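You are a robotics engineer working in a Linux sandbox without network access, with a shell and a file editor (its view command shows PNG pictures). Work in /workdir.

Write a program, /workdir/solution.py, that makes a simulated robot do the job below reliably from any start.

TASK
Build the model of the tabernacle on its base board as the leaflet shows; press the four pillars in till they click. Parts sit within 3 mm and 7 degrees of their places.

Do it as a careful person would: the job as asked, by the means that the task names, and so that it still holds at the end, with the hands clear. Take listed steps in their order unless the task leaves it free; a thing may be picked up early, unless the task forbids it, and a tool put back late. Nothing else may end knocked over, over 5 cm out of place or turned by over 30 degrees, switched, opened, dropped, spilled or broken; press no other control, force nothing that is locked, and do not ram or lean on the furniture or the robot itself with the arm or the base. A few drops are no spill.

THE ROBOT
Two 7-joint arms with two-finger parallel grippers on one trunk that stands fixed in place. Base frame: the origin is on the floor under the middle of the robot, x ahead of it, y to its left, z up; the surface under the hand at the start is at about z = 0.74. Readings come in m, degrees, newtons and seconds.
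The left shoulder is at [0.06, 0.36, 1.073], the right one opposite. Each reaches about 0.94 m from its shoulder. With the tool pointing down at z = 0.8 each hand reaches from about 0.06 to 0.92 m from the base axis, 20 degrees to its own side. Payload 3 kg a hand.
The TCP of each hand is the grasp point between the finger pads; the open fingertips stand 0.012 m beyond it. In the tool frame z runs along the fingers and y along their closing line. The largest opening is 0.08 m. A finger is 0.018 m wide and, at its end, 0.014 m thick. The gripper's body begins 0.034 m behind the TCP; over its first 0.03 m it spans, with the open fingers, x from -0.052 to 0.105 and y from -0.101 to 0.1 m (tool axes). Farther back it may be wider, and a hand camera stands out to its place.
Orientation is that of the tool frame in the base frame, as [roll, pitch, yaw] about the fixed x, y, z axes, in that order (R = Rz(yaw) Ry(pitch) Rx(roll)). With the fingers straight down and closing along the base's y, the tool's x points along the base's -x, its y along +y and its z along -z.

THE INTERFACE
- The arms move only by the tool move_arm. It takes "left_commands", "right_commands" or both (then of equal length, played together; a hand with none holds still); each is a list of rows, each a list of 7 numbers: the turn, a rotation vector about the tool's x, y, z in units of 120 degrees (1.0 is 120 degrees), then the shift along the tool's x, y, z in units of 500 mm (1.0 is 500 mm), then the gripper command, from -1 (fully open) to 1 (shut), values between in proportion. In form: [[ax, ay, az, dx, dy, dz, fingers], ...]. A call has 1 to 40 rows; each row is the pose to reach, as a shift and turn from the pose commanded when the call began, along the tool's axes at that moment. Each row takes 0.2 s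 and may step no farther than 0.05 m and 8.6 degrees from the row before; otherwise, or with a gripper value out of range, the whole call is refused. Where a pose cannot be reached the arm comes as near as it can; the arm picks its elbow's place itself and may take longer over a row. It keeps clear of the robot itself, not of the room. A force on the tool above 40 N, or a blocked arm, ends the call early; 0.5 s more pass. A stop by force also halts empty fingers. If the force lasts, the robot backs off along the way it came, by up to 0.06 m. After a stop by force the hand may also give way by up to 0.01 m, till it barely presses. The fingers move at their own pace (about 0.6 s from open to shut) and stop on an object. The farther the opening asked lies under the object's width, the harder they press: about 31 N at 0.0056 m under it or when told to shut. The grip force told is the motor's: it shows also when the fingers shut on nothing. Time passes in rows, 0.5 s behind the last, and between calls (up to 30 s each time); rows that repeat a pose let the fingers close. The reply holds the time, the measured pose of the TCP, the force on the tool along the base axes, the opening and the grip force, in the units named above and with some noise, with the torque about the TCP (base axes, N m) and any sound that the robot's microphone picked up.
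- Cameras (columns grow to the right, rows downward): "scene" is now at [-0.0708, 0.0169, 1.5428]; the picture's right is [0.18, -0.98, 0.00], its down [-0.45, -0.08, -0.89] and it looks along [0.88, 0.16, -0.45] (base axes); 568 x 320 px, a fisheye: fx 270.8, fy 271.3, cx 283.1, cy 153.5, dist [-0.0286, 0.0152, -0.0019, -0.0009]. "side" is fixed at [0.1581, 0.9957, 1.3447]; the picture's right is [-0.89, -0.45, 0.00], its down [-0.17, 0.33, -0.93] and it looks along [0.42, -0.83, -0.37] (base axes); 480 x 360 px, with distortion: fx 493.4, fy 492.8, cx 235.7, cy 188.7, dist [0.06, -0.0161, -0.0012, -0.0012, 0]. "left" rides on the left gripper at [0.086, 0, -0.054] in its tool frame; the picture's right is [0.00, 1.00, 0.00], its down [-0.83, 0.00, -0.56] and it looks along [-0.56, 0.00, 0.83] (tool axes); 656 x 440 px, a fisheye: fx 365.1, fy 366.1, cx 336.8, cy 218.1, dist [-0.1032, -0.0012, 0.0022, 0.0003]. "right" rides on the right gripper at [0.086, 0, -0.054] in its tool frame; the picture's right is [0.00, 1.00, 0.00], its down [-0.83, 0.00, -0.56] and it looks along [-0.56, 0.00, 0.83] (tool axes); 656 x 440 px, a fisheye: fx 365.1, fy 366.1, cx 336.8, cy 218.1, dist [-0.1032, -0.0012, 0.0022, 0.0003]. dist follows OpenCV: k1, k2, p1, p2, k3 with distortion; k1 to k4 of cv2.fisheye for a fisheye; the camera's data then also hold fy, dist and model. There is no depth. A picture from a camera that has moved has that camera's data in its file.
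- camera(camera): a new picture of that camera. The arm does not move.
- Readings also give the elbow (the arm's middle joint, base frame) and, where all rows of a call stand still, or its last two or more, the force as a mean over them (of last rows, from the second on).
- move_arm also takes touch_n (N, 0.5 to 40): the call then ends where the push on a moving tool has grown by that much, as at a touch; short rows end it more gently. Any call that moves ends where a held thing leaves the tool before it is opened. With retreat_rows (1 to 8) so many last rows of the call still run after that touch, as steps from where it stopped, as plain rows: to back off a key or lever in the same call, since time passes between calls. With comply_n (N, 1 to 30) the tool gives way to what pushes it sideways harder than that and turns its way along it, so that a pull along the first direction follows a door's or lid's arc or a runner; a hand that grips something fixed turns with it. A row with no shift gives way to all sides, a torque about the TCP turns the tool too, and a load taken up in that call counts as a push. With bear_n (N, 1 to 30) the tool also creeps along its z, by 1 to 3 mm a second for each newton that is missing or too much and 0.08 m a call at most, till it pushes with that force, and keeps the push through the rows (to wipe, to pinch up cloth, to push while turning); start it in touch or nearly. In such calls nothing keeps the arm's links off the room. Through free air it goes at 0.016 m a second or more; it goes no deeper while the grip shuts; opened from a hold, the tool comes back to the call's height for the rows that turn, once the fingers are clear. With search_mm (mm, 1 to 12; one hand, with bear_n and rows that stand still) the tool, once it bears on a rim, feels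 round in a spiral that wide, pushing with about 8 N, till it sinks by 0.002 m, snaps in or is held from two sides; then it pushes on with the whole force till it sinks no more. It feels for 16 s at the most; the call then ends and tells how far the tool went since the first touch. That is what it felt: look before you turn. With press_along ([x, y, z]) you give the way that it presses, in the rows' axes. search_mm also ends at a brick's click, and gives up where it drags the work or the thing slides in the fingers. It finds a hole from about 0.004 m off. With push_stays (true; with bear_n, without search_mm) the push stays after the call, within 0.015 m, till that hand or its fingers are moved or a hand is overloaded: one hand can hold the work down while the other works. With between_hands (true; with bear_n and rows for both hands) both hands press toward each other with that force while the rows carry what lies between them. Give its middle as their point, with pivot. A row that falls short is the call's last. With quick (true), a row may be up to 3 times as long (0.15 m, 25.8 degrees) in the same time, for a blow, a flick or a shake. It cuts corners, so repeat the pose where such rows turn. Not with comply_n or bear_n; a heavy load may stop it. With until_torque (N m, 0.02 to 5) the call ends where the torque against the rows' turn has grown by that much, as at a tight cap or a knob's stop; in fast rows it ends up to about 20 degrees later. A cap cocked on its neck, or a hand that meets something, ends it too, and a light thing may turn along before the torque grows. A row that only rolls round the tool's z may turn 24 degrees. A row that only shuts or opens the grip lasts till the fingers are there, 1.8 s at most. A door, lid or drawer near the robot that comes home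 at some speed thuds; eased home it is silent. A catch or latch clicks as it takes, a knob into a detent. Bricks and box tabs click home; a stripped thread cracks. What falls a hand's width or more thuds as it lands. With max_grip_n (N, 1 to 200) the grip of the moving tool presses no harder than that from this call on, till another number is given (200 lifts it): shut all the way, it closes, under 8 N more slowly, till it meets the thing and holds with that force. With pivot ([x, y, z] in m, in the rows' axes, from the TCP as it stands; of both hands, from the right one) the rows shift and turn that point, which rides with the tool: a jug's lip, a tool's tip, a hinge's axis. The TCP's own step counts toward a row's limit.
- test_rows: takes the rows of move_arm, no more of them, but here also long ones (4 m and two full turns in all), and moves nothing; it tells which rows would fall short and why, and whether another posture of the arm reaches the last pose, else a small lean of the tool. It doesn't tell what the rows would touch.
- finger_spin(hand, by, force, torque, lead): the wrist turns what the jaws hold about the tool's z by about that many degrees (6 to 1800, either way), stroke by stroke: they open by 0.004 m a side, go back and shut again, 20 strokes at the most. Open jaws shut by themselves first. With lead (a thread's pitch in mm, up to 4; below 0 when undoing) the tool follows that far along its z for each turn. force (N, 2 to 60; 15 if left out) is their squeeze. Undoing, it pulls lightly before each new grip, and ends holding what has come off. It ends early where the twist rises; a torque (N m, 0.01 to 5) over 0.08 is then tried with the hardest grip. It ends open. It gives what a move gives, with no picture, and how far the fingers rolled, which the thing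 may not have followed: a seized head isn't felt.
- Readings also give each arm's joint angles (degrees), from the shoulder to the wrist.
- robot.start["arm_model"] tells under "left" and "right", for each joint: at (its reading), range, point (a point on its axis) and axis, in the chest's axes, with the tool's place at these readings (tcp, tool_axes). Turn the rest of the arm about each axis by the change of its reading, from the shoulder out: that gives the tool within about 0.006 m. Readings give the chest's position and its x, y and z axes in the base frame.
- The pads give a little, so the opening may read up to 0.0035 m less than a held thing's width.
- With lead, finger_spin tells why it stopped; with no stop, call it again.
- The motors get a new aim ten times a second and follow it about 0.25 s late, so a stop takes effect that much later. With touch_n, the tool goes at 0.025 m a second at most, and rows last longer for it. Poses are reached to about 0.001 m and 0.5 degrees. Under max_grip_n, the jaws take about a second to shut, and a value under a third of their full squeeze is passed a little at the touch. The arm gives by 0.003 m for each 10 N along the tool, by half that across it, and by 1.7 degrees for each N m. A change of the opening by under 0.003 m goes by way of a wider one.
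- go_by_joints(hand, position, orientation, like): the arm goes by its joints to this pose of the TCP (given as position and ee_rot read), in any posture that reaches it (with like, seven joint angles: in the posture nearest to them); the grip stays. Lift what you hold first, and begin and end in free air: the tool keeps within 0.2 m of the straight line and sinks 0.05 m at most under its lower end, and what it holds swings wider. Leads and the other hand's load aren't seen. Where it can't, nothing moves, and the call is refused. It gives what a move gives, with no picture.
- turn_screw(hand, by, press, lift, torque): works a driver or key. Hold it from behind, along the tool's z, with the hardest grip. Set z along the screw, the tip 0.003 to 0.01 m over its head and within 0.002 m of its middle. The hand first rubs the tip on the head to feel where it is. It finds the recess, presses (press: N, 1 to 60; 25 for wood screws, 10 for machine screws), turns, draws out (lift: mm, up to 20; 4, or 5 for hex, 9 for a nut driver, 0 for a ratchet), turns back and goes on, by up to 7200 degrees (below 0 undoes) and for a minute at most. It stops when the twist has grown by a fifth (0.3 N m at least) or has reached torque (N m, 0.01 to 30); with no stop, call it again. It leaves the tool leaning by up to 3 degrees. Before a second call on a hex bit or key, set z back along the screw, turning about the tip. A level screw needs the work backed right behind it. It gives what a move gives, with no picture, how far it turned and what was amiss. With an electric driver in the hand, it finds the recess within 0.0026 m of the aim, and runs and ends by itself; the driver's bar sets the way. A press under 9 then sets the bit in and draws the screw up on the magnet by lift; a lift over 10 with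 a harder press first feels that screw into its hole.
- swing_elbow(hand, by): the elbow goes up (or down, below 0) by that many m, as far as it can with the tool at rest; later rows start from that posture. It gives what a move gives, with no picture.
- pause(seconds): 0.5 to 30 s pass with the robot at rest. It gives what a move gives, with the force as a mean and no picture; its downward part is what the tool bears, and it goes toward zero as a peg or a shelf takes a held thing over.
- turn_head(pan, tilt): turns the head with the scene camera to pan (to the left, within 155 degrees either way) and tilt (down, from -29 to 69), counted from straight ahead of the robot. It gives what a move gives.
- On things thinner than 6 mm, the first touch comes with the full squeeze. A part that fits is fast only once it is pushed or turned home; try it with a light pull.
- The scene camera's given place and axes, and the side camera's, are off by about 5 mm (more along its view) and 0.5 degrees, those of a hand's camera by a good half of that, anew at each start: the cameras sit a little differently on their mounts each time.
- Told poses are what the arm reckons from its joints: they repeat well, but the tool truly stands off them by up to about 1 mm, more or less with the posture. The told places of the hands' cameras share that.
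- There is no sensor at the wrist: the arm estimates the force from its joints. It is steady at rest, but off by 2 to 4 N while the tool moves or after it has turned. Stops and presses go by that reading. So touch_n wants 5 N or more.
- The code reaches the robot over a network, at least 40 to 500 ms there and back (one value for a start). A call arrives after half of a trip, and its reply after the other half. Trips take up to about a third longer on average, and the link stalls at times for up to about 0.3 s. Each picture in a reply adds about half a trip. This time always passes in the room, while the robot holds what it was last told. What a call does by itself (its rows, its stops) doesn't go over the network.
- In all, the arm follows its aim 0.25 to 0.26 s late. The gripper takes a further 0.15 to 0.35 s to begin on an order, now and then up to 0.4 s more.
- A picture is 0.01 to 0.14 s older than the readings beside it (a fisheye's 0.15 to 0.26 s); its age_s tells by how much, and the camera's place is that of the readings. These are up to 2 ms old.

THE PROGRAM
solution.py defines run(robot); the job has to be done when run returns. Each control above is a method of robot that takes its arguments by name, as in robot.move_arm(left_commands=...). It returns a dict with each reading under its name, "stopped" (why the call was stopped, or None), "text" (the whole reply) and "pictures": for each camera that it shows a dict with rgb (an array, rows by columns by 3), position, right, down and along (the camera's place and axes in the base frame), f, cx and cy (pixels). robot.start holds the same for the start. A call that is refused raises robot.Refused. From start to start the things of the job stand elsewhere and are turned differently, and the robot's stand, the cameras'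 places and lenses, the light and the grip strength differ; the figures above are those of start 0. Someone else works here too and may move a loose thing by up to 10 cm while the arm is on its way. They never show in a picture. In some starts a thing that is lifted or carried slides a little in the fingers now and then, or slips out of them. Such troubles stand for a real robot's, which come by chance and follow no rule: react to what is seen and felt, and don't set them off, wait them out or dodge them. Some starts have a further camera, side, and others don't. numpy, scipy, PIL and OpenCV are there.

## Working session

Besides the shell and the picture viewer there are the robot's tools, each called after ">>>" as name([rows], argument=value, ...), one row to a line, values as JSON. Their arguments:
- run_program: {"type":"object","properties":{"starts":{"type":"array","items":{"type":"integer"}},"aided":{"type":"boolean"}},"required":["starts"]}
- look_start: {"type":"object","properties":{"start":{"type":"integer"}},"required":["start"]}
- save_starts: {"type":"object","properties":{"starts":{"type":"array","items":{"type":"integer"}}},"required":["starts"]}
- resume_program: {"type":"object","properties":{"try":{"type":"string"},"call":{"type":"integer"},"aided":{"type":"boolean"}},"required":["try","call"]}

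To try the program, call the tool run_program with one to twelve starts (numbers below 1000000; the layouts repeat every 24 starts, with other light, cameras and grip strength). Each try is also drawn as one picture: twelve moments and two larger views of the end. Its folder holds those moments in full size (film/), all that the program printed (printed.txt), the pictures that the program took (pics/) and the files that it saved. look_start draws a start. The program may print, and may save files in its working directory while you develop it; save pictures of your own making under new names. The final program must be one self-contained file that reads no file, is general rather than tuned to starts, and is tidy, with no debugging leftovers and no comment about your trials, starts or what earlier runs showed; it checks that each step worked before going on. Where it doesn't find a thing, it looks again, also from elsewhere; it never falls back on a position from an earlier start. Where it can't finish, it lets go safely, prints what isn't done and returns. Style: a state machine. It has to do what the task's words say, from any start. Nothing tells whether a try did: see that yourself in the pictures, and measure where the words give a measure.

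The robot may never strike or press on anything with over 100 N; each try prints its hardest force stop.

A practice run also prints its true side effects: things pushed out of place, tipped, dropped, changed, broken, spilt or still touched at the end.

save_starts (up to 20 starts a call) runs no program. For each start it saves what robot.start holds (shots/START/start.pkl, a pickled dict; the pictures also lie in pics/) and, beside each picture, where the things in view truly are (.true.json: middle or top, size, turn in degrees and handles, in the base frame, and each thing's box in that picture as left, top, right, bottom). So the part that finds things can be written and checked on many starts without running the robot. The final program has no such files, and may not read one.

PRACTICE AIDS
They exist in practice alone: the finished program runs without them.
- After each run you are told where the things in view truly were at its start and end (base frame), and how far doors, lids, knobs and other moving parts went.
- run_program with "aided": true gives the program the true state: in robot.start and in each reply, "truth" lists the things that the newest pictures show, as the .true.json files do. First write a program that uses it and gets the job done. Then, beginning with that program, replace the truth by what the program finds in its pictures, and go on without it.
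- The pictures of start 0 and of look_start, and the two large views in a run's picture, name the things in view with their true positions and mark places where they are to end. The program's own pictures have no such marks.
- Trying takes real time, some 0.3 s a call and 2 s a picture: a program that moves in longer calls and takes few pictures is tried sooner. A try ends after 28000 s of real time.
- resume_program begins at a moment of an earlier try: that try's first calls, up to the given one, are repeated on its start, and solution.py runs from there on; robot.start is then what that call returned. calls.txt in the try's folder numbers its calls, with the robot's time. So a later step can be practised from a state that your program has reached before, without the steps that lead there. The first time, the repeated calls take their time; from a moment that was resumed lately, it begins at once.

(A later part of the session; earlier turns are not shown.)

```bash
cd /workdir; ls; ls src dev; wc -l src/*.py; cat src/h*.py
```

```text
dev
mont.py
pics
runs
shots
solution.py
src
start0
tab.py
up.py
v
dev:
base.py
build.py
cal15.pkl
colstat.py
colstat2.py
colstat3.py
dry.py
dry2.py
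e1.py
e2.py
e3.py
e4.py
e5.py
e6.py
e7.py
e8.py
e9.py
ed.py
fitboard.py
fitleaf.py
fitpart.py
fitpil.py
handview.py
kin.py
lg.py
lib.py
maps.py
models0.py
mounts.pkl
p1.py
p2.py
p3.py
p4.py
p5.py
pics.py
scene0.pkl
scene1.pkl
scene10.pkl
scene11.pkl
scene12.pkl
scene13.pkl
scene14.pkl
scene15.pkl
scene16.pkl
scene17.pkl
scene18.pkl
scene19.pkl
scene2.pkl
scene20.pkl
scene21.pkl
scene22.pkl
scene23.pkl
scene3.pkl
scene4.pkl
scene5.pkl
scene6.pkl
scene7.pkl
scene8.pkl
scene9.pkl
sheet.py
sheet2.py
show.py
t1.py
t10.py
t11.py
t12.py
t13.py
t14.py
t15.py
t16.py
t17.py
t18.py
t19.py
t2.py
t20.py
t21.py
t22.py
t23.py
t24.py
t25.py
t25b.py
t26.py
t27.py
t28.py
t29.py
t3.py
t30.py
t31.py
t4.py
t5.py
t6.py
t7.py
t8.py
t9.py
truth.py
wrap.py
x1.py
x10.py
x11.py
x2.py
x3.py
x4.py
x5.py
x5b.py
x6.py
x7.py
x8.py
x9.py

src:
a_geometry.py
b_kit.py
c_edges.py
d_silhouettes.py
e_scene.py
f_arm.py
g_planner.py
h_builder.py
   284 src/a_geometry.py
   266 src/b_kit.py
   267 src/c_edges.py
   155 src/d_silhouettes.py
   238 src/e_scene.py
   179 src/f_arm.py
   384 src/g_planner.py
   467 src/h_builder.py
  2240 total


# ---------------------------------------------------------------- the state machine

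FIRM = spread_of((0.8, 0.25, 0.5), (0.3, 0.7, 0.35))
SLIPPED = spread_of((3, 0.3, 3), (0.3, 6, 0.4))
FEELING_ROUND = [(0, 0), (0, 0)] + [(r * np.cos(a), r * np.sin(a)) for r in (0.9, 1.7) for a in np.radians([0, 180, 90, 270])]


def viewpoint(point, distance, elevation, yaw, roll=0):
    """The tool's pose at which its camera looks at the point from that far, that steeply and that way."""
    tool = turn('z', yaw) @ turn('y', elevation - 90 + CAMERA_SLANT) @ turn('x', roll) @ DOWN
    sight = apply(tool @ turn('y', -CAMERA_SLANT), UP)
    return shift(*point - distance * sight - apply(tool, CAMERA_AT)) @ tool


class State(enum.Enum):
    SURVEY = 'survey'
    CALIBRATE = 'calibrate'
    INVENTORY = 'inventory'
    CHOOSE = 'choose'
    SEARCH = 'search'
    APPROACH = 'approach'
    GRASP = 'grasp'
    SLIDE = 'slide'
    CARRY = 'carry'
    ALIGN = 'align'
    INSERT = 'insert'
    PRESS = 'press'
    RELEASE = 'release'
    CHECK = 'check'
    RECOVER = 'recover'
    SECURE = 'secure'
    INSPECT = 'inspect'
    FINISH = 'finish'


class Builder:
    """Each state is a method that does its step, checks it and returns the next state."""

    def __init__(self, robot):
        self.sounds = []
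        self.arms = self.right, self.left = Arm(robot, 'right', self.sounds), Arm(robot, 'left', self.sounds)
        self.scene, self.seats, self.views = Scene(), leaflet_seats(), []
        self.planner = Planner(self.scene, self.arms)
        self.preparations = {4: BOARD, 5: RACK}
        self.move = self.held = self.taken = self.sought = None
        self.attempts = self.troubles = self.setbacks = self.heard = 0

    def run(self):
        state = State.SURVEY
        while state is not State.FINISH and self.setbacks < 25:
            try:
                state = getattr(self, state.value)()
            except Dropped:
                state = self.setback(f'the {self.move.thing.kind.name} left the hand', State.RECOVER)
            except Blocked as reason:
                state = self.setback(f'a move ended early: {reason}', State.RECOVER)
        self.finish()

    def setback(self, what, state):
        print(what)
        self.setbacks += 1
        return state

    # ---- getting about

    def travel(self, arm, target, load=None):
        """Takes an arm to a pose by a clear way, with the other arm at rest; says whether there is such a way."""
        way = plan_way(arm, target, self.scene.obstacles(), load)
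        if way is None:
            return False
        other = self.left if arm is self.right else self.right
        if target is not arm.rest and apart(other.pose, other.rest)[0] > 0.02 and not self.travel(other, other.rest):
            return False
        for pose, joints in way:
            if max(np.divide(apart(arm.pose, pose), (2 * MM, 1))) > 1:
                arm.swing(pose, joints)
        return True

    def look_from(self, arm, tools):
        """A view from the first of the poses that the arm can safely reach, as a list; empty if there is none."""
        hand, obstacles = HAND + finger_boxes(WIDEST), self.scene.obstacles()
        for tool in tools:
            if hand.clearance(tool, obstacles)[0] > 0.012 and self.travel(arm, tool):
                return [arm.look()]
        return []

    def look_down(self, arm, x, y):
        return self.look_from(arm, [viewpoint(np.array([x - back, y, TABLE_TOP]), 0.3, 90, 180) for back in (0, 0.03, 0.06, 0.1)])

    def look_ahead(self, arm, x, y):
        return self.look_from(arm, [viewpoint(np.array([x, y, TABLE_TOP]), 0.33, 65, 0)])

    def look_round(self, point):
        """Close views of a point from up to three sides."""
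        views = []
        for side in (0, 90, -90, 180):
            if len(views) < 3:
                views += self.look_from(self.left if point[1] > 0 else self.right, [
                    viewpoint(point, distance, elevation, side + more)
                    for distance in (0.15, 0.19, 0.24) for elevation in (55, 75) for more in (0, -30, 30)])
        return views

    def hover(self, tool, load=None):
        """The pose over this one from which the hand and its load can leave or arrive sideways."""
        boxes = finger_boxes(self.move.opening) + load if load else Boxes.of([(0, 0, 18, self.move.opening / MM, 0, 12)])
        tools = np.array([shift(z=rise) @ tool for rise in np.arange(0.015, 0.2, 0.005)])
        return tools[np.argmax(boxes.clearance(tools, self.scene.obstacles()) > 0.012)]

    # ---- getting to know the scene

    def survey(self):
        """Looks over the table, each time from a little elsewhere, and finds it, the board and the leaflet."""
        scene, self.views = self.scene, []
        more = 0.025 * (0, 1, -1)[self.setbacks % 3]
        for arm, y in ((self.left, 0.08), (self.right, -0.15), (self.right, -0.36)):
            self.views += self.look_ahead(arm, 0.64 + more, y + more)
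        if not scene.find_table(self.views):
            return self.setback('the table is not found', State.SURVEY)
        (front, right), left = scene.low, scene.high[1]
        for arm, x, y in ((self.right, 0.27, right + 0.19), (self.right, 0.15, right + 0.43), (self.left, 0.29, left - 0.06),
                          (self.left, 0.13, left - 0.08)):
            self.views += self.look_down(arm, front + x + more, y + more)
        if not (scene.find_table(self.views) and scene.find_stand(self.views, BOARD) and scene.find_leaflet(self.views)):
            return self.setback('the board or the leaflet is not found', State.SURVEY)
        return State.CALIBRATE

    def calibrate(self):
        """Finds how each camera sits on its hand, from views of the board from many sides."""
        board = self.scene.one(BOARD)
        for arm, aside, doubt, angles in (
                (self.right, -0.02, spread_of((8, 8, 2), (0.1, 0.1, 2)),
                 ((85, 150, 0), (56, 80, 0), (35, 0, 0), (56, 0, 25), (56, 0, -25), (75, 0, 0), (56, -80, 0))),
                (self.left, 0.1, spread_of((2, 2, 1), (0.1, 0.1, 0.2)),
                 ((85, 150, 0), (50, 60, 0), (35, 0, 0), (56, 0, -25), (75, 0, 0), (56, -80, 0)))):
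            point = board.pose[:3, 3] + (-0.015, aside, BOARD_TOP * MM)
            views = [view for view in self.views if view.side == arm.side and np.linalg.norm(view.eye - point) < 0.4]
            for angle in angles:
                views += self.look_from(arm, [viewpoint(point + (-back, 0, 0), distance, *angle)
                                              for back in (0, 0.04, 0.08) for distance in (0.18, 0.2, 0.22, 0.25)])
            mount, pose, quality = calibrate(views, board.body, doubt, [self.scene.table])
            if quality < 0.65:
                return self.setback(f'the {arm.side} camera does not see the board as expected', State.SURVEY)
            arm.mount, board.pose = mount, pose
            for view in self.views:
                view.pose = view.told @ mount if view.side == arm.side else view.pose
        return State.INVENTORY

    def inventory(self):
        """Finds the rack, the holder and the small parts."""
        scene = self.scene
        scene.find_table(self.views)
        scene.find_leaflet(self.views)
        if not all(scene.find_stand(self.views, kind) for kind in (RACK, HOLDER)):
            return self.setback('the rack or the holder is not found', State.SURVEY)
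        scene.things += [Thing(kind, None) for kind in FURNITURE if not scene.all(kind)]
        scene.find_furniture(self.views)
        scene.unknown = Boxes.of([])
        for thing in scene.present():
            thing.home = thing.pose
        return State.CHOOSE

    def search(self):
        """Looks for a thing that is not where it was thought to be: round that place, and then all over the table."""
        scene, (thing, near) = self.scene, self.sought
        if thing.kind not in LOADS:
            thing.pose = thing.host = thing.place = None
        scene.unknown = Boxes.of([(*near[:2] / MM, 260, 260, 0, (scene.top + thing.kind.height) / MM + BOARD_TOP)])
        (front, right), left, views, tried = scene.low, scene.high[1], [], []
        for x, y in (near[:2], (front + 0.1, right + 0.2), (front + 0.1, left - 0.4), (front + 0.1, left - 0.15),
                     (front + 0.3, right + 0.14), (front + 0.25, left - 0.4), (front + 0.3, left - 0.1)):
            arm, y = self.left if y > 0 else self.right, np.clip(y, right + 0.14, left)
            views += self.look_down(arm, x, y) + self.look_ahead(arm, x, y)
            if views and (self.find_stand(thing, views) if thing.kind in LOADS else self.find_part(thing, views, near, tried)):
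                scene.unknown = Boxes.of([])
                return State.CHOOSE
        return self.setback(f'the {thing.kind.name} is not found', State.FINISH)

    def find_stand(self, stand, views):
        """Finds a stand anew. Where someone else has put it is its home from then on."""
        before = stand.pose
        found = self.scene.find_stand(views, stand.kind)
        stand.home = stand.pose @ inverse(before) @ stand.home
        return found

    def find_part(self, thing, views, near, tried):
        """Looks closely at the places not yet tried where the views show its colours, and where it was last."""
        scene = self.scene
        goals = [goals[0] for goals in self.planner.stand_places(thing)]
        goals += [Goal(seat.spot, scene.one(seat.host)) for seat in self.open_seats() if seat.kind is thing.kind
                  and (seat.host is BOARD or scene.one(seat.host).seat)]
        for place in scene.strays(scene.evidence(views), thing.kind) + [near]:
            if thing.pose is None and all(np.linalg.norm((place - other)[:2]) > 0.04 for other in tried):
                tried.append(place)
                scene.recognise(self.look_round(np.r_[place[:2], scene.top + 0.02]) or views, thing, place, goals)
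        return thing.pose is not None

    def seek(self, thing, near):
        self.sought = thing, near
        return State.SEARCH

    # ---- one move of one thing

    def open_seats(self):
        return [seat for seat in self.seats if all(thing.seat is not seat for thing in self.scene.things)]

    def loose_pillars(self):
        """How many of the pillars in the board have been heard to spring out again."""
        seated = sum(pillar.seat is not None for pillar in self.scene.all(PILLAR))
        return seated - self.sounds.count('snap') + self.sounds.count('pop')

    def choose(self):
        """Picks the next move."""
        scene, seats = self.scene, self.open_seats()
        for thing in scene.things:
            if thing.pose is None:
                return self.seek(thing, scene.one(BOARD).pose[:3, 3])
        if self.loose_pillars() > 0:
            return State.SECURE
        self.move, self.attempts, self.troubles = None, 0, 0
        if not seats:
            self.move = self.planner.push_home()
            return State.APPROACH if self.move else State.INSPECT
        if seats[0].step in self.preparations:
            self.move = self.planner.draw_near(self.preparations[seats[0].step])
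        if not self.move:
            self.preparations.pop(seats[0].step, None)
            moves = (self.planner.next_move(seat) for seat in seats if seat.step == seats[0].step)
            self.move = next(filter(None, moves), None)
        return State.APPROACH if self.move else self.setback(f'no way is found to fit the {seats[0].kind.name}', State.FINISH)

    def approach(self):
        """Goes over the thing and sees that it is still there."""
        scene, move, arm, thing = self.scene, self.move, self.move.arm, self.move.thing
        if not self.travel(arm, self.hover(thing.pose @ move.grip)):
            raise Blocked('no clear way to the thing')
        arm.open(move.opening)
        before, views = thing.pose, [arm.look()]
        if not scene.confirm(views, thing):
            lost = thing if thing.host and scene.refine(views, thing.root) else thing.root
            return self.setback(f'the {lost.kind.name} is not where it was', self.seek(lost, before[:3, 3]))
        for other in scene.riders(scene.one(RACK)):
            if other.host and other is not thing and np.linalg.norm((other.pose - thing.pose)[:2, 3]) < 0.045:
                scene.refine(views, other)
        (cost,), (opening,) = entry_cost((thing.pose @ move.grip)[None], np.array([move.width]), scene.obstacles([thing]))
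        distance, angle = apart(before, thing.pose)
        if distance > 5 * MM or angle > 10 or np.isinf(cost):
            return self.setback(f'the {thing.kind.name} does not stand as it was seen', State.CHOOSE)
        if opening != move.opening:
            move.opening = opening
            arm.open(opening)
        return State.GRASP

    def grasp(self):
        """Lowers the open fingers round the thing, centres them by a close view and shuts them."""
        move, arm, thing = self.move, self.move.arm, self.move.thing
        tool = thing.pose @ move.grip
        rise = thing.pose[:3, 2] if lean_of(thing.pose) < 10 else UP
        arm.move(shift(*(arm.pose - tool)[2, 3] * rise) @ tool, 0.05, None if move.opening > move.width + 6 * MM else np.zeros(3))
        if arm.feel(tool, speed=0.025) > 2.5 * MM:
            raise Blocked(f'the fingers do not get round the {thing.kind.name}')
        if not self.scene.confirm([arm.look()], thing, 2.5):
            arm.move(self.hover(tool))
            return self.setback(f'the {thing.kind.name} is not between the fingers', self.seek(thing.root, tool[:3, 3]))
        arm.move(thing.pose @ move.grip, 0.02, np.zeros(3))
        if thing.kind is not RACK and not arm.shut(move.width if move.goal.host else 0, move.width):
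            raise Blocked(f'the grip on the {thing.kind.name} is not as it should be')
        if move.slides:
            return State.SLIDE
        self.held = self.taken = inverse(move.grip)
        thing.pose = thing.host = thing.place = None
        return State.CARRY

    def slide(self):
        """Slides a stand over the table, lets go of it and sees where it has come to."""
        move, arm, stand = self.move, self.move.arm, self.move.thing.root
        start = arm.pose
        try:
            arm.move(shift(*move.way) @ start, 0.012)
        finally:
            self.scene.move(stand, shift(*(arm.pose - start)[:2, 3]) @ stand.pose)
        if stand is move.thing and stand.kind is RACK:
            arm.move(shift(*-0.005 * unit(move.way)) @ arm.pose)
        arm.open(move.width + RELEASE)
        arm.move(self.hover(arm.pose))
        if not self.scene.confirm([arm.look()], stand, 7):
            return self.seek(stand, stand.pose[:3, 3])
        self.preparations = {step: kind for step, kind in self.preparations.items()
                             if kind is not stand.kind or step > min([seat.step for seat in self.open_seats()], default=9)}
        return State.CHOOSE

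    def load(self):
        return self.move.thing.kind.boxes.at(self.held)

    def aim(self, above=0.0, aside=(0, 0)):
        """The tool's pose that has the held thing so high over its goal and so many mm beside it."""
        return shift(*np.multiply(aside, MM), above) @ self.move.goal.pose @ inverse(self.held)

    def height(self):
        return (self.move.arm.pose @ self.held - self.move.goal.pose)[2, 3]

    def lead_point(self):
        """The point of the held thing that meets its seat first, in the tool's frame."""
        return apply(self.held, (0, 0, BAR * MM if self.move.thing.kind in CURTAINS else 0))

    def sight_load(self):
        """Looks where the goal's host is and how the thing lies in the hand; it may have slid down in the fingers."""
        view, kind, host = self.move.arm.look(), self.move.thing.kind, self.move.goal.host
        body = Body(kind.shape, view.tool @ self.held)
        if host and not self.scene.confirm([view], host, 2.5, [body]):
            raise Blocked(f'the {host.kind.name} is not where it was')
        others = self.scene.bodies()
        if kind in WALLS:
            pose, share = by_planks(view, body, others, -4, 18)
            self.held = inverse(view.tool) @ pose if share > 0.5 else self.held
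            return
        fit = Fit([view], Body(kind.shape, view.tool @ self.taken), others, FIRM, 1.8, view.tool)
        if fit.quality < 0.7:
            slipped = max((Fit([view], Body(kind.shape, shift(z=-drop * MM) @ view.tool @ self.taken), others, SLIPPED, 3.5, view.tool)
                           for drop in (0, 4, 8, 12)), key=lambda other: other.quality)
            if slipped.quality > fit.quality + 0.12:
                fit, self.taken = slipped, inverse(view.tool) @ slipped.pose
        self.held = inverse(view.tool) @ fit.pose

    def carry(self):
        """Lifts the thing and brings it over its goal."""
        arm = self.move.arm
        arm.move(self.hover(arm.pose, self.load()), 0.06)
        if not self.travel(arm, self.hover(self.aim(), self.load()), self.load()):
            raise Blocked('no clear way to the goal')
        self.sight_load()
        return State.ALIGN if self.move.goal.host else State.INSERT

    def align(self):
        """Lowers the thing to just over its goal and sets it true there by sight."""
        arm, above = self.move.arm, 3 * MM + self.move.goal.depth
        for _ in range(3):
            arm.move(self.aim(max(above, self.height())), 0.05)
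            if self.height() > above + 2 * MM:
                arm.feel(self.aim(above), speed=0.025)
            self.sight_load()
            distance, angle = apart(arm.pose @ self.held, shift(z=above) @ self.move.goal.pose)
            if distance < 2.2 * MM and angle < 2:
                break
        return State.INSERT

    def insert(self):
        """Feels the thing down, and checks by its depth that it has gone in."""
        move, arm, kind = self.move, self.move.arm, self.move.thing.kind
        depth, aside = move.goal.depth, FEELING_ROUND[self.attempts % len(FEELING_ROUND)]
        if move.goal.host:
            arm.move(self.aim(depth + 2.5 * MM, aside), 0.03, self.lead_point())
        else:
            arm.move(self.aim(self.height()), 0.05)
        self.heard = len(self.sounds)
        hung = move.goal.seat and kind in CURTAINS
        arm.feel(shift(z=(depth - 2 * MM if hung else -4 * MM) - self.height()) @ arm.pose)
        if kind in WALLS:
            self.sight_load()
        height = self.height() + kind.shape.high[0] * abs((arm.pose @ self.held)[2, 0])
        if move.goal.seat and kind is PILLAR and height < depth - 2.2 * MM:
            return State.PRESS
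        if not move.goal.host or height < (depth - 0.8 * MM if hung else 0.45 * depth):
            return State.RELEASE
        self.attempts += 1
        if self.attempts % len(FEELING_ROUND) == 0:
            raise Blocked(f'the {kind.name} does not go in')
        arm.move(shift(z=max(3 * MM, depth + 3 * MM - self.height())) @ arm.pose, 0.02)
        return State.ALIGN

    def press(self):
        """Presses a pillar home till it clicks."""
        arm = self.move.arm
        home = shift(z=-10 * MM) @ arm.pose
        for force in (12, 18, 26):
            if self.sounds[self.heard:][-1:] == ['snap']:
                break
            arm.feel(home, force)
        if self.sounds[self.heard:][-1:] == ['snap']:
            return State.RELEASE
        self.attempts += 1
        arm.move(self.aim(self.move.goal.depth + 3 * MM), 0.02)
        return self.setback('the pillar has not clicked', State.ALIGN)

    def release(self):
        move, arm, thing = self.move, self.move.arm, self.move.thing
        arm.open(move.width + RELEASE)
        thing.pose, thing.host, self.held = move.goal.pose, move.goal.host, None
        arm.move(self.hover(arm.pose), 0.05)
        return State.CHECK

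    def check(self):
        """Sees that the thing has stayed where it was put."""
        goal, thing, views = self.move.goal, self.move.thing, [self.move.arm.look()]
        if goal.seat and self.scene.confirm(views, goal.host, 2.5) and self.scene.sits(views, thing, goal.pose):
            thing.pose, thing.place = goal.pose, goal
            return State.CHOOSE
        if not self.scene.confirm(views, thing):
            return self.setback(f'the {thing.kind.name} is not where it was put', self.seek(thing, thing.pose[:3, 3]))
        thing.detours += not goal.seat
        return self.setback(f'the {thing.kind.name} does not sit right', State.CHOOSE) if goal.seat else State.CHOOSE

    def recover(self):
        """After a move that went wrong: tries it again, puts away what is held, or rises and looks for the thing."""
        move, arm, thing = self.move, self.move.arm, self.move.thing
        thing.failed_grips.append(move.grip)
        self.troubles += 1
        if self.held is not None and arm.width:
            if self.troubles > 1:
                move.goal = self.planner.refuge(move)
            return State.CARRY if move.goal and self.troubles < 5 else State.FINISH
        near, self.held = arm.pose[:3, 3], None
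        arm.open(max(arm.opening, move.opening))
        arm.step(shift(z=0.06) @ arm.pose)
        return self.seek(thing if thing.pose is None else thing.root, near)

    def poke(self, point, force):
        """Presses straight down on a point with one shut fingertip."""
        arm, tool = self.planner.fingertip_over(point + 4 * MM * UP)
        if not arm or not self.travel(arm, shift(z=0.02) @ tool):
            raise Blocked('no clear way to press')
        arm.open(0.0)
        arm.move(tool, 0.05, np.zeros(3))
        start = arm.pose
        arm.step(shift(z=-10 * MM) @ start, 0.008, touch_n=force)
        arm.move(shift(z=0.02) @ start, 0.03)

    def secure(self):
        """Presses the pillars by their pins, from the last place of work on, till those that sprang out have clicked again."""
        pillars = sorted((pillar for pillar in self.scene.all(PILLAR) if pillar.seat),
                         key=lambda pillar: apart(pillar.pose, self.move.goal.pose)[0])
        for force, pillar in itertools.product((6, 9, 13), pillars):
            if self.loose_pillars() > 0:
                self.poke(apply(pillar.pose, (0, 0, PIN_TIP * MM)), force)
        if self.loose_pillars() > 0:
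            self.sounds += ['snap'] * self.loose_pillars()
            return self.setback('a pillar has not clicked again', State.CHOOSE)
        return State.CHOOSE

    def inspect(self):
        """Looks the finished model over from above."""
        scene, board, views = self.scene, self.scene.one(BOARD), []
        for u in (-0.11, 0.0, 0.11):
            x, y, _ = apply(board.pose, (u, 0, 0))
            views += self.look_from(self.right, [viewpoint(np.array([x, y, scene.top]), 0.26, elevation, 0) for elevation in (85, 75, 65)])
        scene.confirm(views, board)
        for thing in scene.things:
            if thing.place and not scene.sits(views, thing, thing.place.pose):
                return self.setback(f'the {thing.kind.name} is not seen in its seat', self.seek(thing, thing.pose[:3, 3]))
        return State.FINISH

    def finish(self):
        """Sets down what is still held, takes the hands away and tells what is not done."""
        for arm in self.arms:
            with contextlib.suppress(Blocked, Dropped):
                if arm.width:
                    arm.feel(shift(z=self.scene.top - arm.pose[2, 3]) @ arm.pose, speed=0.025)
                    arm.open(arm.width + RELEASE)
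                    arm.move(shift(z=0.08) @ arm.pose)
                self.travel(arm, arm.rest)
        if self.open_seats():
            print('not done:', ', '.join(seat.kind.name for seat in self.open_seats()))


def run(robot):
    Builder(robot).run()
```

```bash
cd /workdir; cat src/g*.py
```

```text
# ---------------------------------------------------------------- choosing grips and ways

RELEASE = 8 * MM


@functools.lru_cache(maxsize=None)
def grips_of(kind, rough):
    """The tool's poses in a kind's frame whose pads hold it and that otherwise keep off it, with their widths and their costs.

    Rough grips take it from any side and also askew. They do for fetching it out of a corner, not for fitting it in.
    """
    grips = [(spot_on(*point, direction - 90), width * MM, 0.0) for point, direction, width in kind.grips]
    for direction, (roll, z) in itertools.product(range(0, 180, 10), kind.rough if rough else ()):
        centre = spot_on(0, 0, z, direction - 90) @ turn('x', roll)
        near = [solid.corners for solid in kind.shape.solids if -6 < solid.corners[:, 2].max() / MM - z]
        width = np.ptp(apply(inverse(centre), np.concatenate(near))[:, 1])
        grips.append((centre, np.ceil(width / (2 * MM)) * 2 * MM, 4.0 + abs(roll) / 6))
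    rows = []
    for centre, width, cost in grips:
        orbit = np.array([centre @ turn('y', tilt) @ DOWN @ turn('z', flip) @ shift(z=-PAD_POINT)
                          for tilt in np.arange(0, 360, 5) for flip in (0, 180)])
        free = HAND.clearance(orbit, kind.boxes) > 3 * MM
        free &= finger_boxes(width + RELEASE).clearance(orbit, kind.boxes) > 0.3 * MM
        for pose in orbit[free]:
            x, y, z = apply(inverse(pose), kind.shape.points).T
            proud = np.abs(y[(np.abs(x) < 10 * MM) & (z > -8 * MM) & (z < FINGERTIP + 1.2 * MM)]) - width / 2
            if not np.any((proud > 0.8 * MM) & (proud < RELEASE)):
                rows.append((pose, width, cost))
    return tuple(np.array(column) for column in zip(*rows))


def crowding(clearance, least, ample):
    """A cost that grows as a clearance (in m) falls from ample to least (in mm), and is endless below that."""
    return np.where(clearance < least * MM, np.inf, ((ample - clearance / MM) / (ample - least)).clip(0) ** 2)


def hand_cost(tools, gaps, obstacles):
    """How cramped the hand is at each pose, with the fingers at each gap."""
    rows = np.c_[tools.reshape(-1, 16), gaps].round(5)
    _, first, back = np.unique(rows, axis=0, return_index=True, return_inverse=True)
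    tools, gaps = tools[first], gaps[first]
    cost = 3 * crowding(HAND.clearance(tools, obstacles), 3, 16)
    for gap in np.unique(gaps[np.isfinite(cost)]):
        some = np.isfinite(cost) & (gaps == gap)
        cost[some] += 1.5 * crowding(finger_boxes(gap).clearance(tools[some], obstacles), 0.4, 6)
    return cost[back.ravel()]


def entry_cost(tools, widths, obstacles):
    """How cramped the hand is round a thing at each pose with the best opening of the fingers, and that opening."""
    costs, best = np.full(len(tools), np.inf), np.zeros(len(tools))
    for spare, extra in ((22, 0), (14, 0.3), (8, 1), (5, 1.6), (2.6, 2.4)):
        some, openings = np.flatnonzero(costs > extra), np.minimum(widths + spare * MM, WIDEST)
        cost = hand_cost(tools[some], openings[some], obstacles) + extra if len(some) else costs[some]
        better = cost < costs[some]
        costs[some[better]], best[some[better]] = cost[better], openings[some[better]]
    return costs, best


def reach_cost(arm, tools):
    """How awkward each pose is for the arm."""
    slant = np.degrees(np.arccos(np.clip(-tools[..., 2, 2], -1, 1)))
    wound = (np.abs(arm.kinematics.roll(tools)) - 135).clip(0)
    return (2 * crowding(0.719 - arm.kinematics.stretch(tools), 9, 50) + np.where(slant > 80, np.inf, (slant / 30) ** 2)
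            + (wound / 25) ** 2)


class Goal:
    """Where a thing is to go: a spot so deep in a host or else on the table, and the seat that it fills there, if any."""

    def __init__(self, spot, host=None, depth=0.0, seat=None):
        self.spot, self.host, self.depth, self.seat = spot, host, depth, seat

    @property
    def pose(self):
        return self.host.pose @ self.spot if self.host else self.spot


class Move:
    """How an arm brings a thing to a goal: the tool's pose in the thing's frame, the width there and the opening before.

    If the move slides, the thing stays in its stand and serves as a handle to slide that stand over the table.
    """

    def __init__(self, arm, thing, goal, grip, width, opening, cost):
        self.arm, self.thing, self.goal, self.grip, self.width, self.opening = arm, thing, goal, grip, width, opening
        self.cost, self.slides, self.way = cost, False, (goal.pose - thing.pose)[:3, 3]


def cheapest(moves):
    return min(filter(None, moves), key=lambda move: move.cost, default=None)


def plan_move(arms, thing, goals, obstacles, later_obstacles=None, rough=False):
    """The best way for one of the arms to bring the thing from where it is to one of the goals, or None."""
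    later_obstacles = later_obstacles or obstacles
    grips, widths, extras = grips_of(thing.kind, rough)
    extras = extras + sum(3.0 * (np.abs(grips - grip).max((1, 2)) < 0.2) for grip in thing.failed_grips)
    if thing.fallen:
        picks = thing.pose @ grips
        lowest = picks[:, 2] @ (0, 0, FINGERTIP, 1) - 9 * MM * np.abs(picks[:, 2, 0]) - (widths / 2 + 0.018) * np.abs(picks[:, 2, 1])
        picks[:, 2, 3] += (apply(thing.pose, thing.kind.shape.corners)[:, 2].min() + 1.8 * MM - lowest).clip(0, 5.5 * MM)
        grips = inverse(thing.pose) @ picks
    picks, places = thing.pose @ grips, np.array([goal.pose for goal in goals])[:, None] @ grips
    costs = np.array([reach_cost(arm, picks) + reach_cost(arm, places) for arm in arms]) + extras
    some = np.isfinite(costs).any((0, 1))
    if not some.any():
        return None
    entries, openings = np.full((2, len(grips)), np.inf)
    entries[some], openings[some] = entry_cost(picks[some], widths[some], obstacles)
    costs += entries
    some = np.isfinite(costs).any(0)
    if not some.any():
        return None
    costs[:, some] += hand_cost(places[some], np.broadcast_to(widths + RELEASE, some.shape)[some], later_obstacles)
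    costs += [0.3 * ((arm.kinematics.roll(picks) - arm.kinematics.roll(places)) / 180) ** 2 for arm in arms]
    known = {}

    def reachable(arm, tool, boxes):
        key = (arm, tool.round(4).tobytes())
        if key not in known:
            known[key] = arm.kinematics.posture(tool, boxes) is not None
        return known[key]

    for index in np.argsort(costs, axis=None):
        side, goal, grip = np.unravel_index(index, costs.shape)
        if np.isinf(costs.flat[index]) or len(known) > 60:
            return None
        if reachable(arms[side], places[goal, grip], later_obstacles) and reachable(arms[side], picks[grip], obstacles):
            return Move(arms[side], thing, goals[goal], grips[grip], widths[grip], openings[grip], costs.flat[index])
    return None


class Planner:
    """Chooses the next move toward filling a seat: the part's own, or one that first brings it near or makes room."""

    EASY, EXTRA, HOPELESS = 4.5, 2.5, 40.0

    def __init__(self, scene, arms):
        self.scene, self.arms = scene, arms

    def plan(self, thing, goals, rough=False):
        return plan_move(self.arms, thing, goals, self.scene.obstacles(self.scene.riders(thing)), rough=rough)

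    def fingertip_over(self, point):
        """The arm and the tool's pose that best have the end of one shut finger at the point."""
        tools = np.array([upright(*point, yaw) @ turn('y', tilt) @ DOWN @ shift(0, 7 * MM, -FINGERTIP)
                          for yaw in range(0, 360, 15) for tilt in (0, -7, 7, -14, 14)])
        obstacles = self.scene.obstacles()
        costs = [reach_cost(arm, tools) + 3 * crowding(HAND.clearance(tools, obstacles), 3, 16) for arm in self.arms]
        for index in np.argsort(costs, axis=None)[:min(30, np.isfinite(costs).sum())]:
            arm, tool = self.arms[index // len(tools)], tools[index % len(tools)]
            if arm.kinematics.posture(tool, obstacles) is not None:
                return arm, tool
        return None, None

    def draw_near(self, kind):
        """The first move for sliding the board or the rack toward the robot, if that gains much."""
        stand = self.scene.one(kind)
        poses = [pose for pose in self.berths(stand) if stand.pose[0, 3] - pose[0, 3] > 0.015]
        return next(filter(None, (self.slide(stand, pose) for pose in poses)), None)

    def push_home(self):
        """The first move for bringing the rack back to where it stood."""
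        rack = self.scene.one(RACK)
        way = apply(inverse(rack.pose), rack.home[:3, 3])[0]
        return self.slide(rack, rack.pose @ shift(way)) if abs(way) > 0.02 else None

    def next_move(self, seat):
        cost, move = self.difficulty(seat)
        if cost > self.EASY + self.EXTRA:
            for thing, pose, first in self.rearrangements(seat):
                if first.cost < cost:
                    with self.scene.supposing(thing, pose):
                        after = self.difficulty(seat)[0] + first.cost
                    cost, move = (after, first) if after < cost else (cost, move)
        return move

    def difficulty(self, seat):
        """What it costs to fill the seat as things stand, and the first move for it; without one, how far from possible it is."""
        host = self.scene.one(seat.host)
        goals = [Goal(spot, host, seat.depth, seat) for spot in seat.kind.alike(seat.spot)]
        parts = [thing for thing in self.scene.present() if thing.kind is seat.kind and not thing.seat]
        move = cheapest(self.plan(thing, goals) for thing in parts)
        if not move or move.cost > self.EASY:
            move = cheapest([move] + [self.detour(thing, goals) for thing in parts if thing.kind in FURNITURE or thing.fallen])
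        if move:
            return move.cost, move
        taken = cheapest(self.plan(thing, [Goal(thing.pose)], True) for thing in parts)
        with self.scene.supposing(parts[0], goals[0].pose):
            put = self.plan(parts[0], goals[:1])
        return self.HOPELESS + sum(end.cost if end else self.HOPELESS for end in (taken, put)), None

    def free_spots(self, thing, lane=None):
        """A few roomy places on the table's front where the thing can stand for a while."""
        scene = self.scene
        others = sum((other.boxes for other in scene.present([thing])), lane or Boxes.of([]))
        grid = np.mgrid[scene.low[0] + 0.04:scene.low[0] + 0.3:0.015, scene.low[1] + 0.12:scene.high[1] - 0.04:0.015].reshape(2, -1).T
        low, high = (others.distance(np.c_[grid, np.full(len(grid), scene.top + z)]) for z in (0.008, 0.08))
        score = 3 * low.clip(0, 0.06) + high.clip(0, 0.12) - 0.25 * np.linalg.norm(grid - (scene.low[0] + 0.06, 0), axis=1)
        score[low < thing.kind.shape.radius + 0.008] = -np.inf
        spots = []
        while len(spots) < 3 and np.isfinite(score.max()):
            spots.append(grid[score.argmax()])
            score[np.linalg.norm(grid - spots[-1], axis=1) < 0.07] = -np.inf
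        return spots

    def resting_places(self, thing, lane=None):
        """For each place where the thing can stand for a while, in its stand if it has one, the goals that turn it there."""
        if thing.kind not in FURNITURE:
            return self.stand_places(thing)
        yaws = yaw_of(self.scene.one(BOARD).pose) + np.arange(0, 360, max(45, 180 / thing.kind.turns))
        return [[Goal(upright(*spot, self.scene.top, yaw)) for yaw in yaws] for spot in self.free_spots(thing, lane)]

    def stand_places(self, thing):
        scene, kind = self.scene, thing.kind
        if kind in FURNITURE:
            return []
        stand, depth = (scene.one(HOLDER), 17.5 * MM) if kind is PILLAR else (scene.one(RACK), 8 * MM)
        taken = [other.pose for other in scene.riders(stand) if other is not thing and other is not stand]
        return [[Goal(turned, stand, depth) for turned in kind.alike(spot)] for load, spot in LOADS[stand.kind]
                if (load in WALLS) == (kind in WALLS) and all(apart(stand.pose @ spot, pose)[0] > 0.015 for pose in taken)]

    def refuge(self, move):
        """The goal where the thing in the hand is best put away as it is held, or None."""
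        goals, obstacles = sum(self.resting_places(move.thing), []), self.scene.obstacles()
        if not goals:
            return None
        tools = np.array([goal.pose @ move.grip for goal in goals])
        costs = reach_cost(move.arm, tools) + hand_cost(tools, np.full(len(tools), move.width + RELEASE), obstacles)
        return next((goals[index] for index in np.argsort(costs)[:np.isfinite(costs).sum()]
                     if move.arm.kinematics.posture(tools[index], obstacles) is not None), None)

    def detour(self, thing, goals):
        """A move that sets the thing down where it can be gripped anew, at the cost of both moves."""
        moves = []
        for place in self.resting_places(thing):
            first = self.plan(thing, place, True)
            if first:
                with self.scene.supposing(thing, first.goal.pose):
                    second = self.plan(thing, goals)
                if second:
                    first.cost += second.cost + self.EXTRA * (1 + thing.detours)
                    moves.append(first)
        return cheapest(moves)

    def rearrangements(self, seat):
        """Changes that may make room, each as a thing, its new pose and the first move toward that."""
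        scene = self.scene
        parts = [thing.pose[:2, 3] for thing in scene.present() if thing.kind is seat.kind and not thing.seat]
        for thing in scene.present():
            if thing.kind in FURNITURE and not thing.host and 0 < min(np.linalg.norm(thing.pose[:2, 3] - parts, axis=1)) < 0.13:
                move = self.clear_away(thing)
                if move:
                    yield thing, move.goal.pose, move
        for stand in (scene.one(BOARD), scene.one(RACK), scene.one(HOLDER)):
            for pose in self.berths(stand):
                move = self.slide(stand, pose)
                if move:
                    yield stand, pose, move

    def clear_away(self, thing, lane=None):
        move = cheapest(self.plan(thing, place, True) for place in self.resting_places(thing, lane))
        if move:
            move.cost = 0.3 * move.cost + self.EXTRA * (1 + thing.detours)
        return move

    def berths(self, stand):
        """Poses to which a stand may slide. The board and the holder stay near their homes; the rack is pushed back later."""
        place = stand.pose[:3, 3]
        if stand.kind is RACK:
            foremost = min([thing.pose[0, 3] for thing in self.scene.riders(stand)[1:]] + [place[0] + 0.01])
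            most = (foremost - self.scene.low[0] - 0.05) / stand.pose[0, 0]
            ways = np.r_[np.arange(-most, -0.015, 0.04), np.arange(0.06, self.scene.low[0] + 0.37 - place[0], 0.06)]
            aims = [stand.pose @ shift(way) for way in ways]
        elif stand.kind is BOARD:
            aims = [shift(*stand.home[:2, 3] + (-0.042, 0) - place[:2]) @ stand.pose]
        else:
            ways = [apply(turn('z', yaw), unit((thing.pose[:3, 3] - place) * (1, 1, 0)))
                    for thing in self.scene.riders(stand) if thing is not stand for yaw in (-15, 15)]
            aims = [shift(*0.042 * way) @ stand.pose for way in ways]
            aims = [aim for aim in aims if apart(aim, stand.home)[0] < 0.044]
        fixed = [thing for thing in self.scene.present(self.scene.riders(stand)) if thing.host or thing.kind not in FURNITURE]
        poses = []
        for aim in aims:
            lane = self.lane(stand, aim)
            room = [boxes.clearance(np.eye(4), sum((thing.boxes for thing in fixed), Boxes.of([])))[0] for boxes in lane]
            clear = np.cumprod((np.array(room) > min(0.004, room[0] - 0.5 * MM))).sum() - 1
            pose = shift(*(aim[:3, 3] - place) * clear / (len(lane) - 1)) @ stand.pose
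            if self.scene.inside(pose[:3, 3], 0.035) and all(apart(pose, other)[0] > 0.012 for other in poses + [stand.pose]):
                poses.append(pose)
        return poses

    def lane(self, stand, pose):
        """The boxes of a stand and its load at each step of a straight slide to the pose."""
        boxes, way = sum((thing.boxes for thing in self.scene.riders(stand)), Boxes.of([])), pose[:3, 3] - stand.pose[:3, 3]
        return [boxes.at(shift(*part * way)) for part in np.linspace(0, 1, 15)]

    def slide(self, stand, pose):
        """The first move for sliding a stand to the pose: the slide itself, or taking a small part out of its lane."""
        scene, way = self.scene, pose[:3, 3] - stand.pose[:3, 3]
        lane = sum(self.lane(stand, pose)[1:], Boxes.of([]))
        loose = [thing for thing in scene.present() if thing.kind in FURNITURE and not thing.host]
        clearing = [self.clear_away(thing, lane) for thing in loose if thing.boxes.clearance(np.eye(4), lane)[0] < 0.004]
        if not all(clearing):
            return None
        gone, moves = [move.thing for move in clearing], []
        for handle in self.handles(stand, way):
            with scene.supposing(stand, pose):
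                goal, later = Goal(handle.pose), scene.obstacles([handle] + gone)
            move = plan_move(self.arms, handle, [goal], scene.obstacles([handle] + gone), later)
            if move:
                tools = [shift(*part * way) @ handle.pose @ move.grip for part in np.linspace(0, 1, 12)]
                hand = HAND + finger_boxes(move.opening)
                if hand.clearance(tools, scene.obstacles(scene.riders(stand) + gone)).min() > 2 * MM:
                    move.slides, move.cost = True, 0.3 * move.cost + self.EXTRA + 3 * np.linalg.norm(way)
                    moves.append(move)
        if not moves:
            return None
        first = clearing[0] if clearing else cheapest(moves)
        first.cost = cheapest(moves).cost + sum(move.cost for move in clearing)
        return first

    def handles(self, stand, way):
        """By what a stand can be slid this way without turning much."""
        loads = [thing for thing in self.scene.riders(stand) if thing is not stand]
        if stand.kind is HOLDER:
            return [thing for thing in loads if unit((thing.pose - stand.pose)[:2, 3]) @ unit(way[:2]) > 0.9]
        if stand.kind is RACK and loads:
            return sorted(loads, key=lambda thing: thing.pose[0, 3])[:2]
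        return [stand]


def plan_way(arm, target, obstacles, load=None):
    """The lowest clear way to the target, as the poses and postures between which the joints turn evenly, or None.

    The load is the boxes of what the hand holds, in the tool's frame. Near its ends the way may be as narrow as they are.
    """
    kinematics, hand = arm.kinematics, HAND + finger_boxes(max(arm.gap, arm.opening))
    hand = hand + load if load else hand
    end = kinematics.posture(target, obstacles, arm.joints)
    if end is None:
        return None
    ends = np.array([arm.pose, target])
    room = hand.clearance(ends, obstacles) - 1.5 * MM

    def stop_near(pose, joints):
        found = kinematics.solve(pose, joints[None], any_roll=True)
        return (kinematics.forward(found)[0][0], found[0]) if len(found) else None

    def connect(a, b, splits=2):
        """The stops after a that lead to b; a stretch that strays from the straight line is split."""
        joints = a[1] + np.linspace(0, 1, 7 + 2 * int(np.abs(b[1] - a[1]).max() / 0.08))[:, None] * (b[1] - a[1])
        tools = kinematics.forward(joints)[0]
        strays = tools[:, :3, 3] - np.linspace(tools[0, :3, 3], tools[-1, :3, 3], len(tools))
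        if np.linalg.norm(strays, axis=1).max() > 0.05 or np.abs(strays[:, 2]).max() > 0.02:
            half = len(tools) // 2
            middle = splits and stop_near(shift(*-strays[half]) @ tools[half], joints[half])
            first = middle and connect(a, middle, splits - 1)
            second = first and connect(middle, b, splits - 1)
            return first + second if second else None
        needed = (room + 0.08 * np.linalg.norm(tools[:, None, :2, 3] - ends[:, :2, 3], axis=2)).min(1).clip(None, 0.012)
        clear = np.all(hand.clearance(tools, obstacles) > needed) and kinematics.clearance(joints, obstacles).min() > 0.008
        return [b] if clear else None

    for rise, inset in sorted(itertools.product((0, 0.025, 0.05, 0.08, 0.12, 0.17, 0.23), (0, 0.06, 0.14)), key=sum):
        height, branches = ends[:, 2, 3].min() + rise, [[(arm.pose, arm.joints)], [(target, end)]]
        for branch in branches:
            pose = branch[0][0]
            raised = shift(z=max(0, height - pose[2, 3])) @ pose
            for via in (raised, shift(*inset * unit(np.array([0.5, -0.15, pose[2, 3]]) - pose[:3, 3])) @ raised):
                if branch[-1] and apart(via, branch[-1][0])[0] > 5 * MM:
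                    branch.append(stop_near(via, branch[-1][1]))
        stops, way = branches[0] + branches[1][::-1], []
        for a, b in zip(stops, stops[1:]):
            stretch = a and b and connect(a, b)
            if not stretch:
                break
            way += stretch
        else:
            return way
    return None
```

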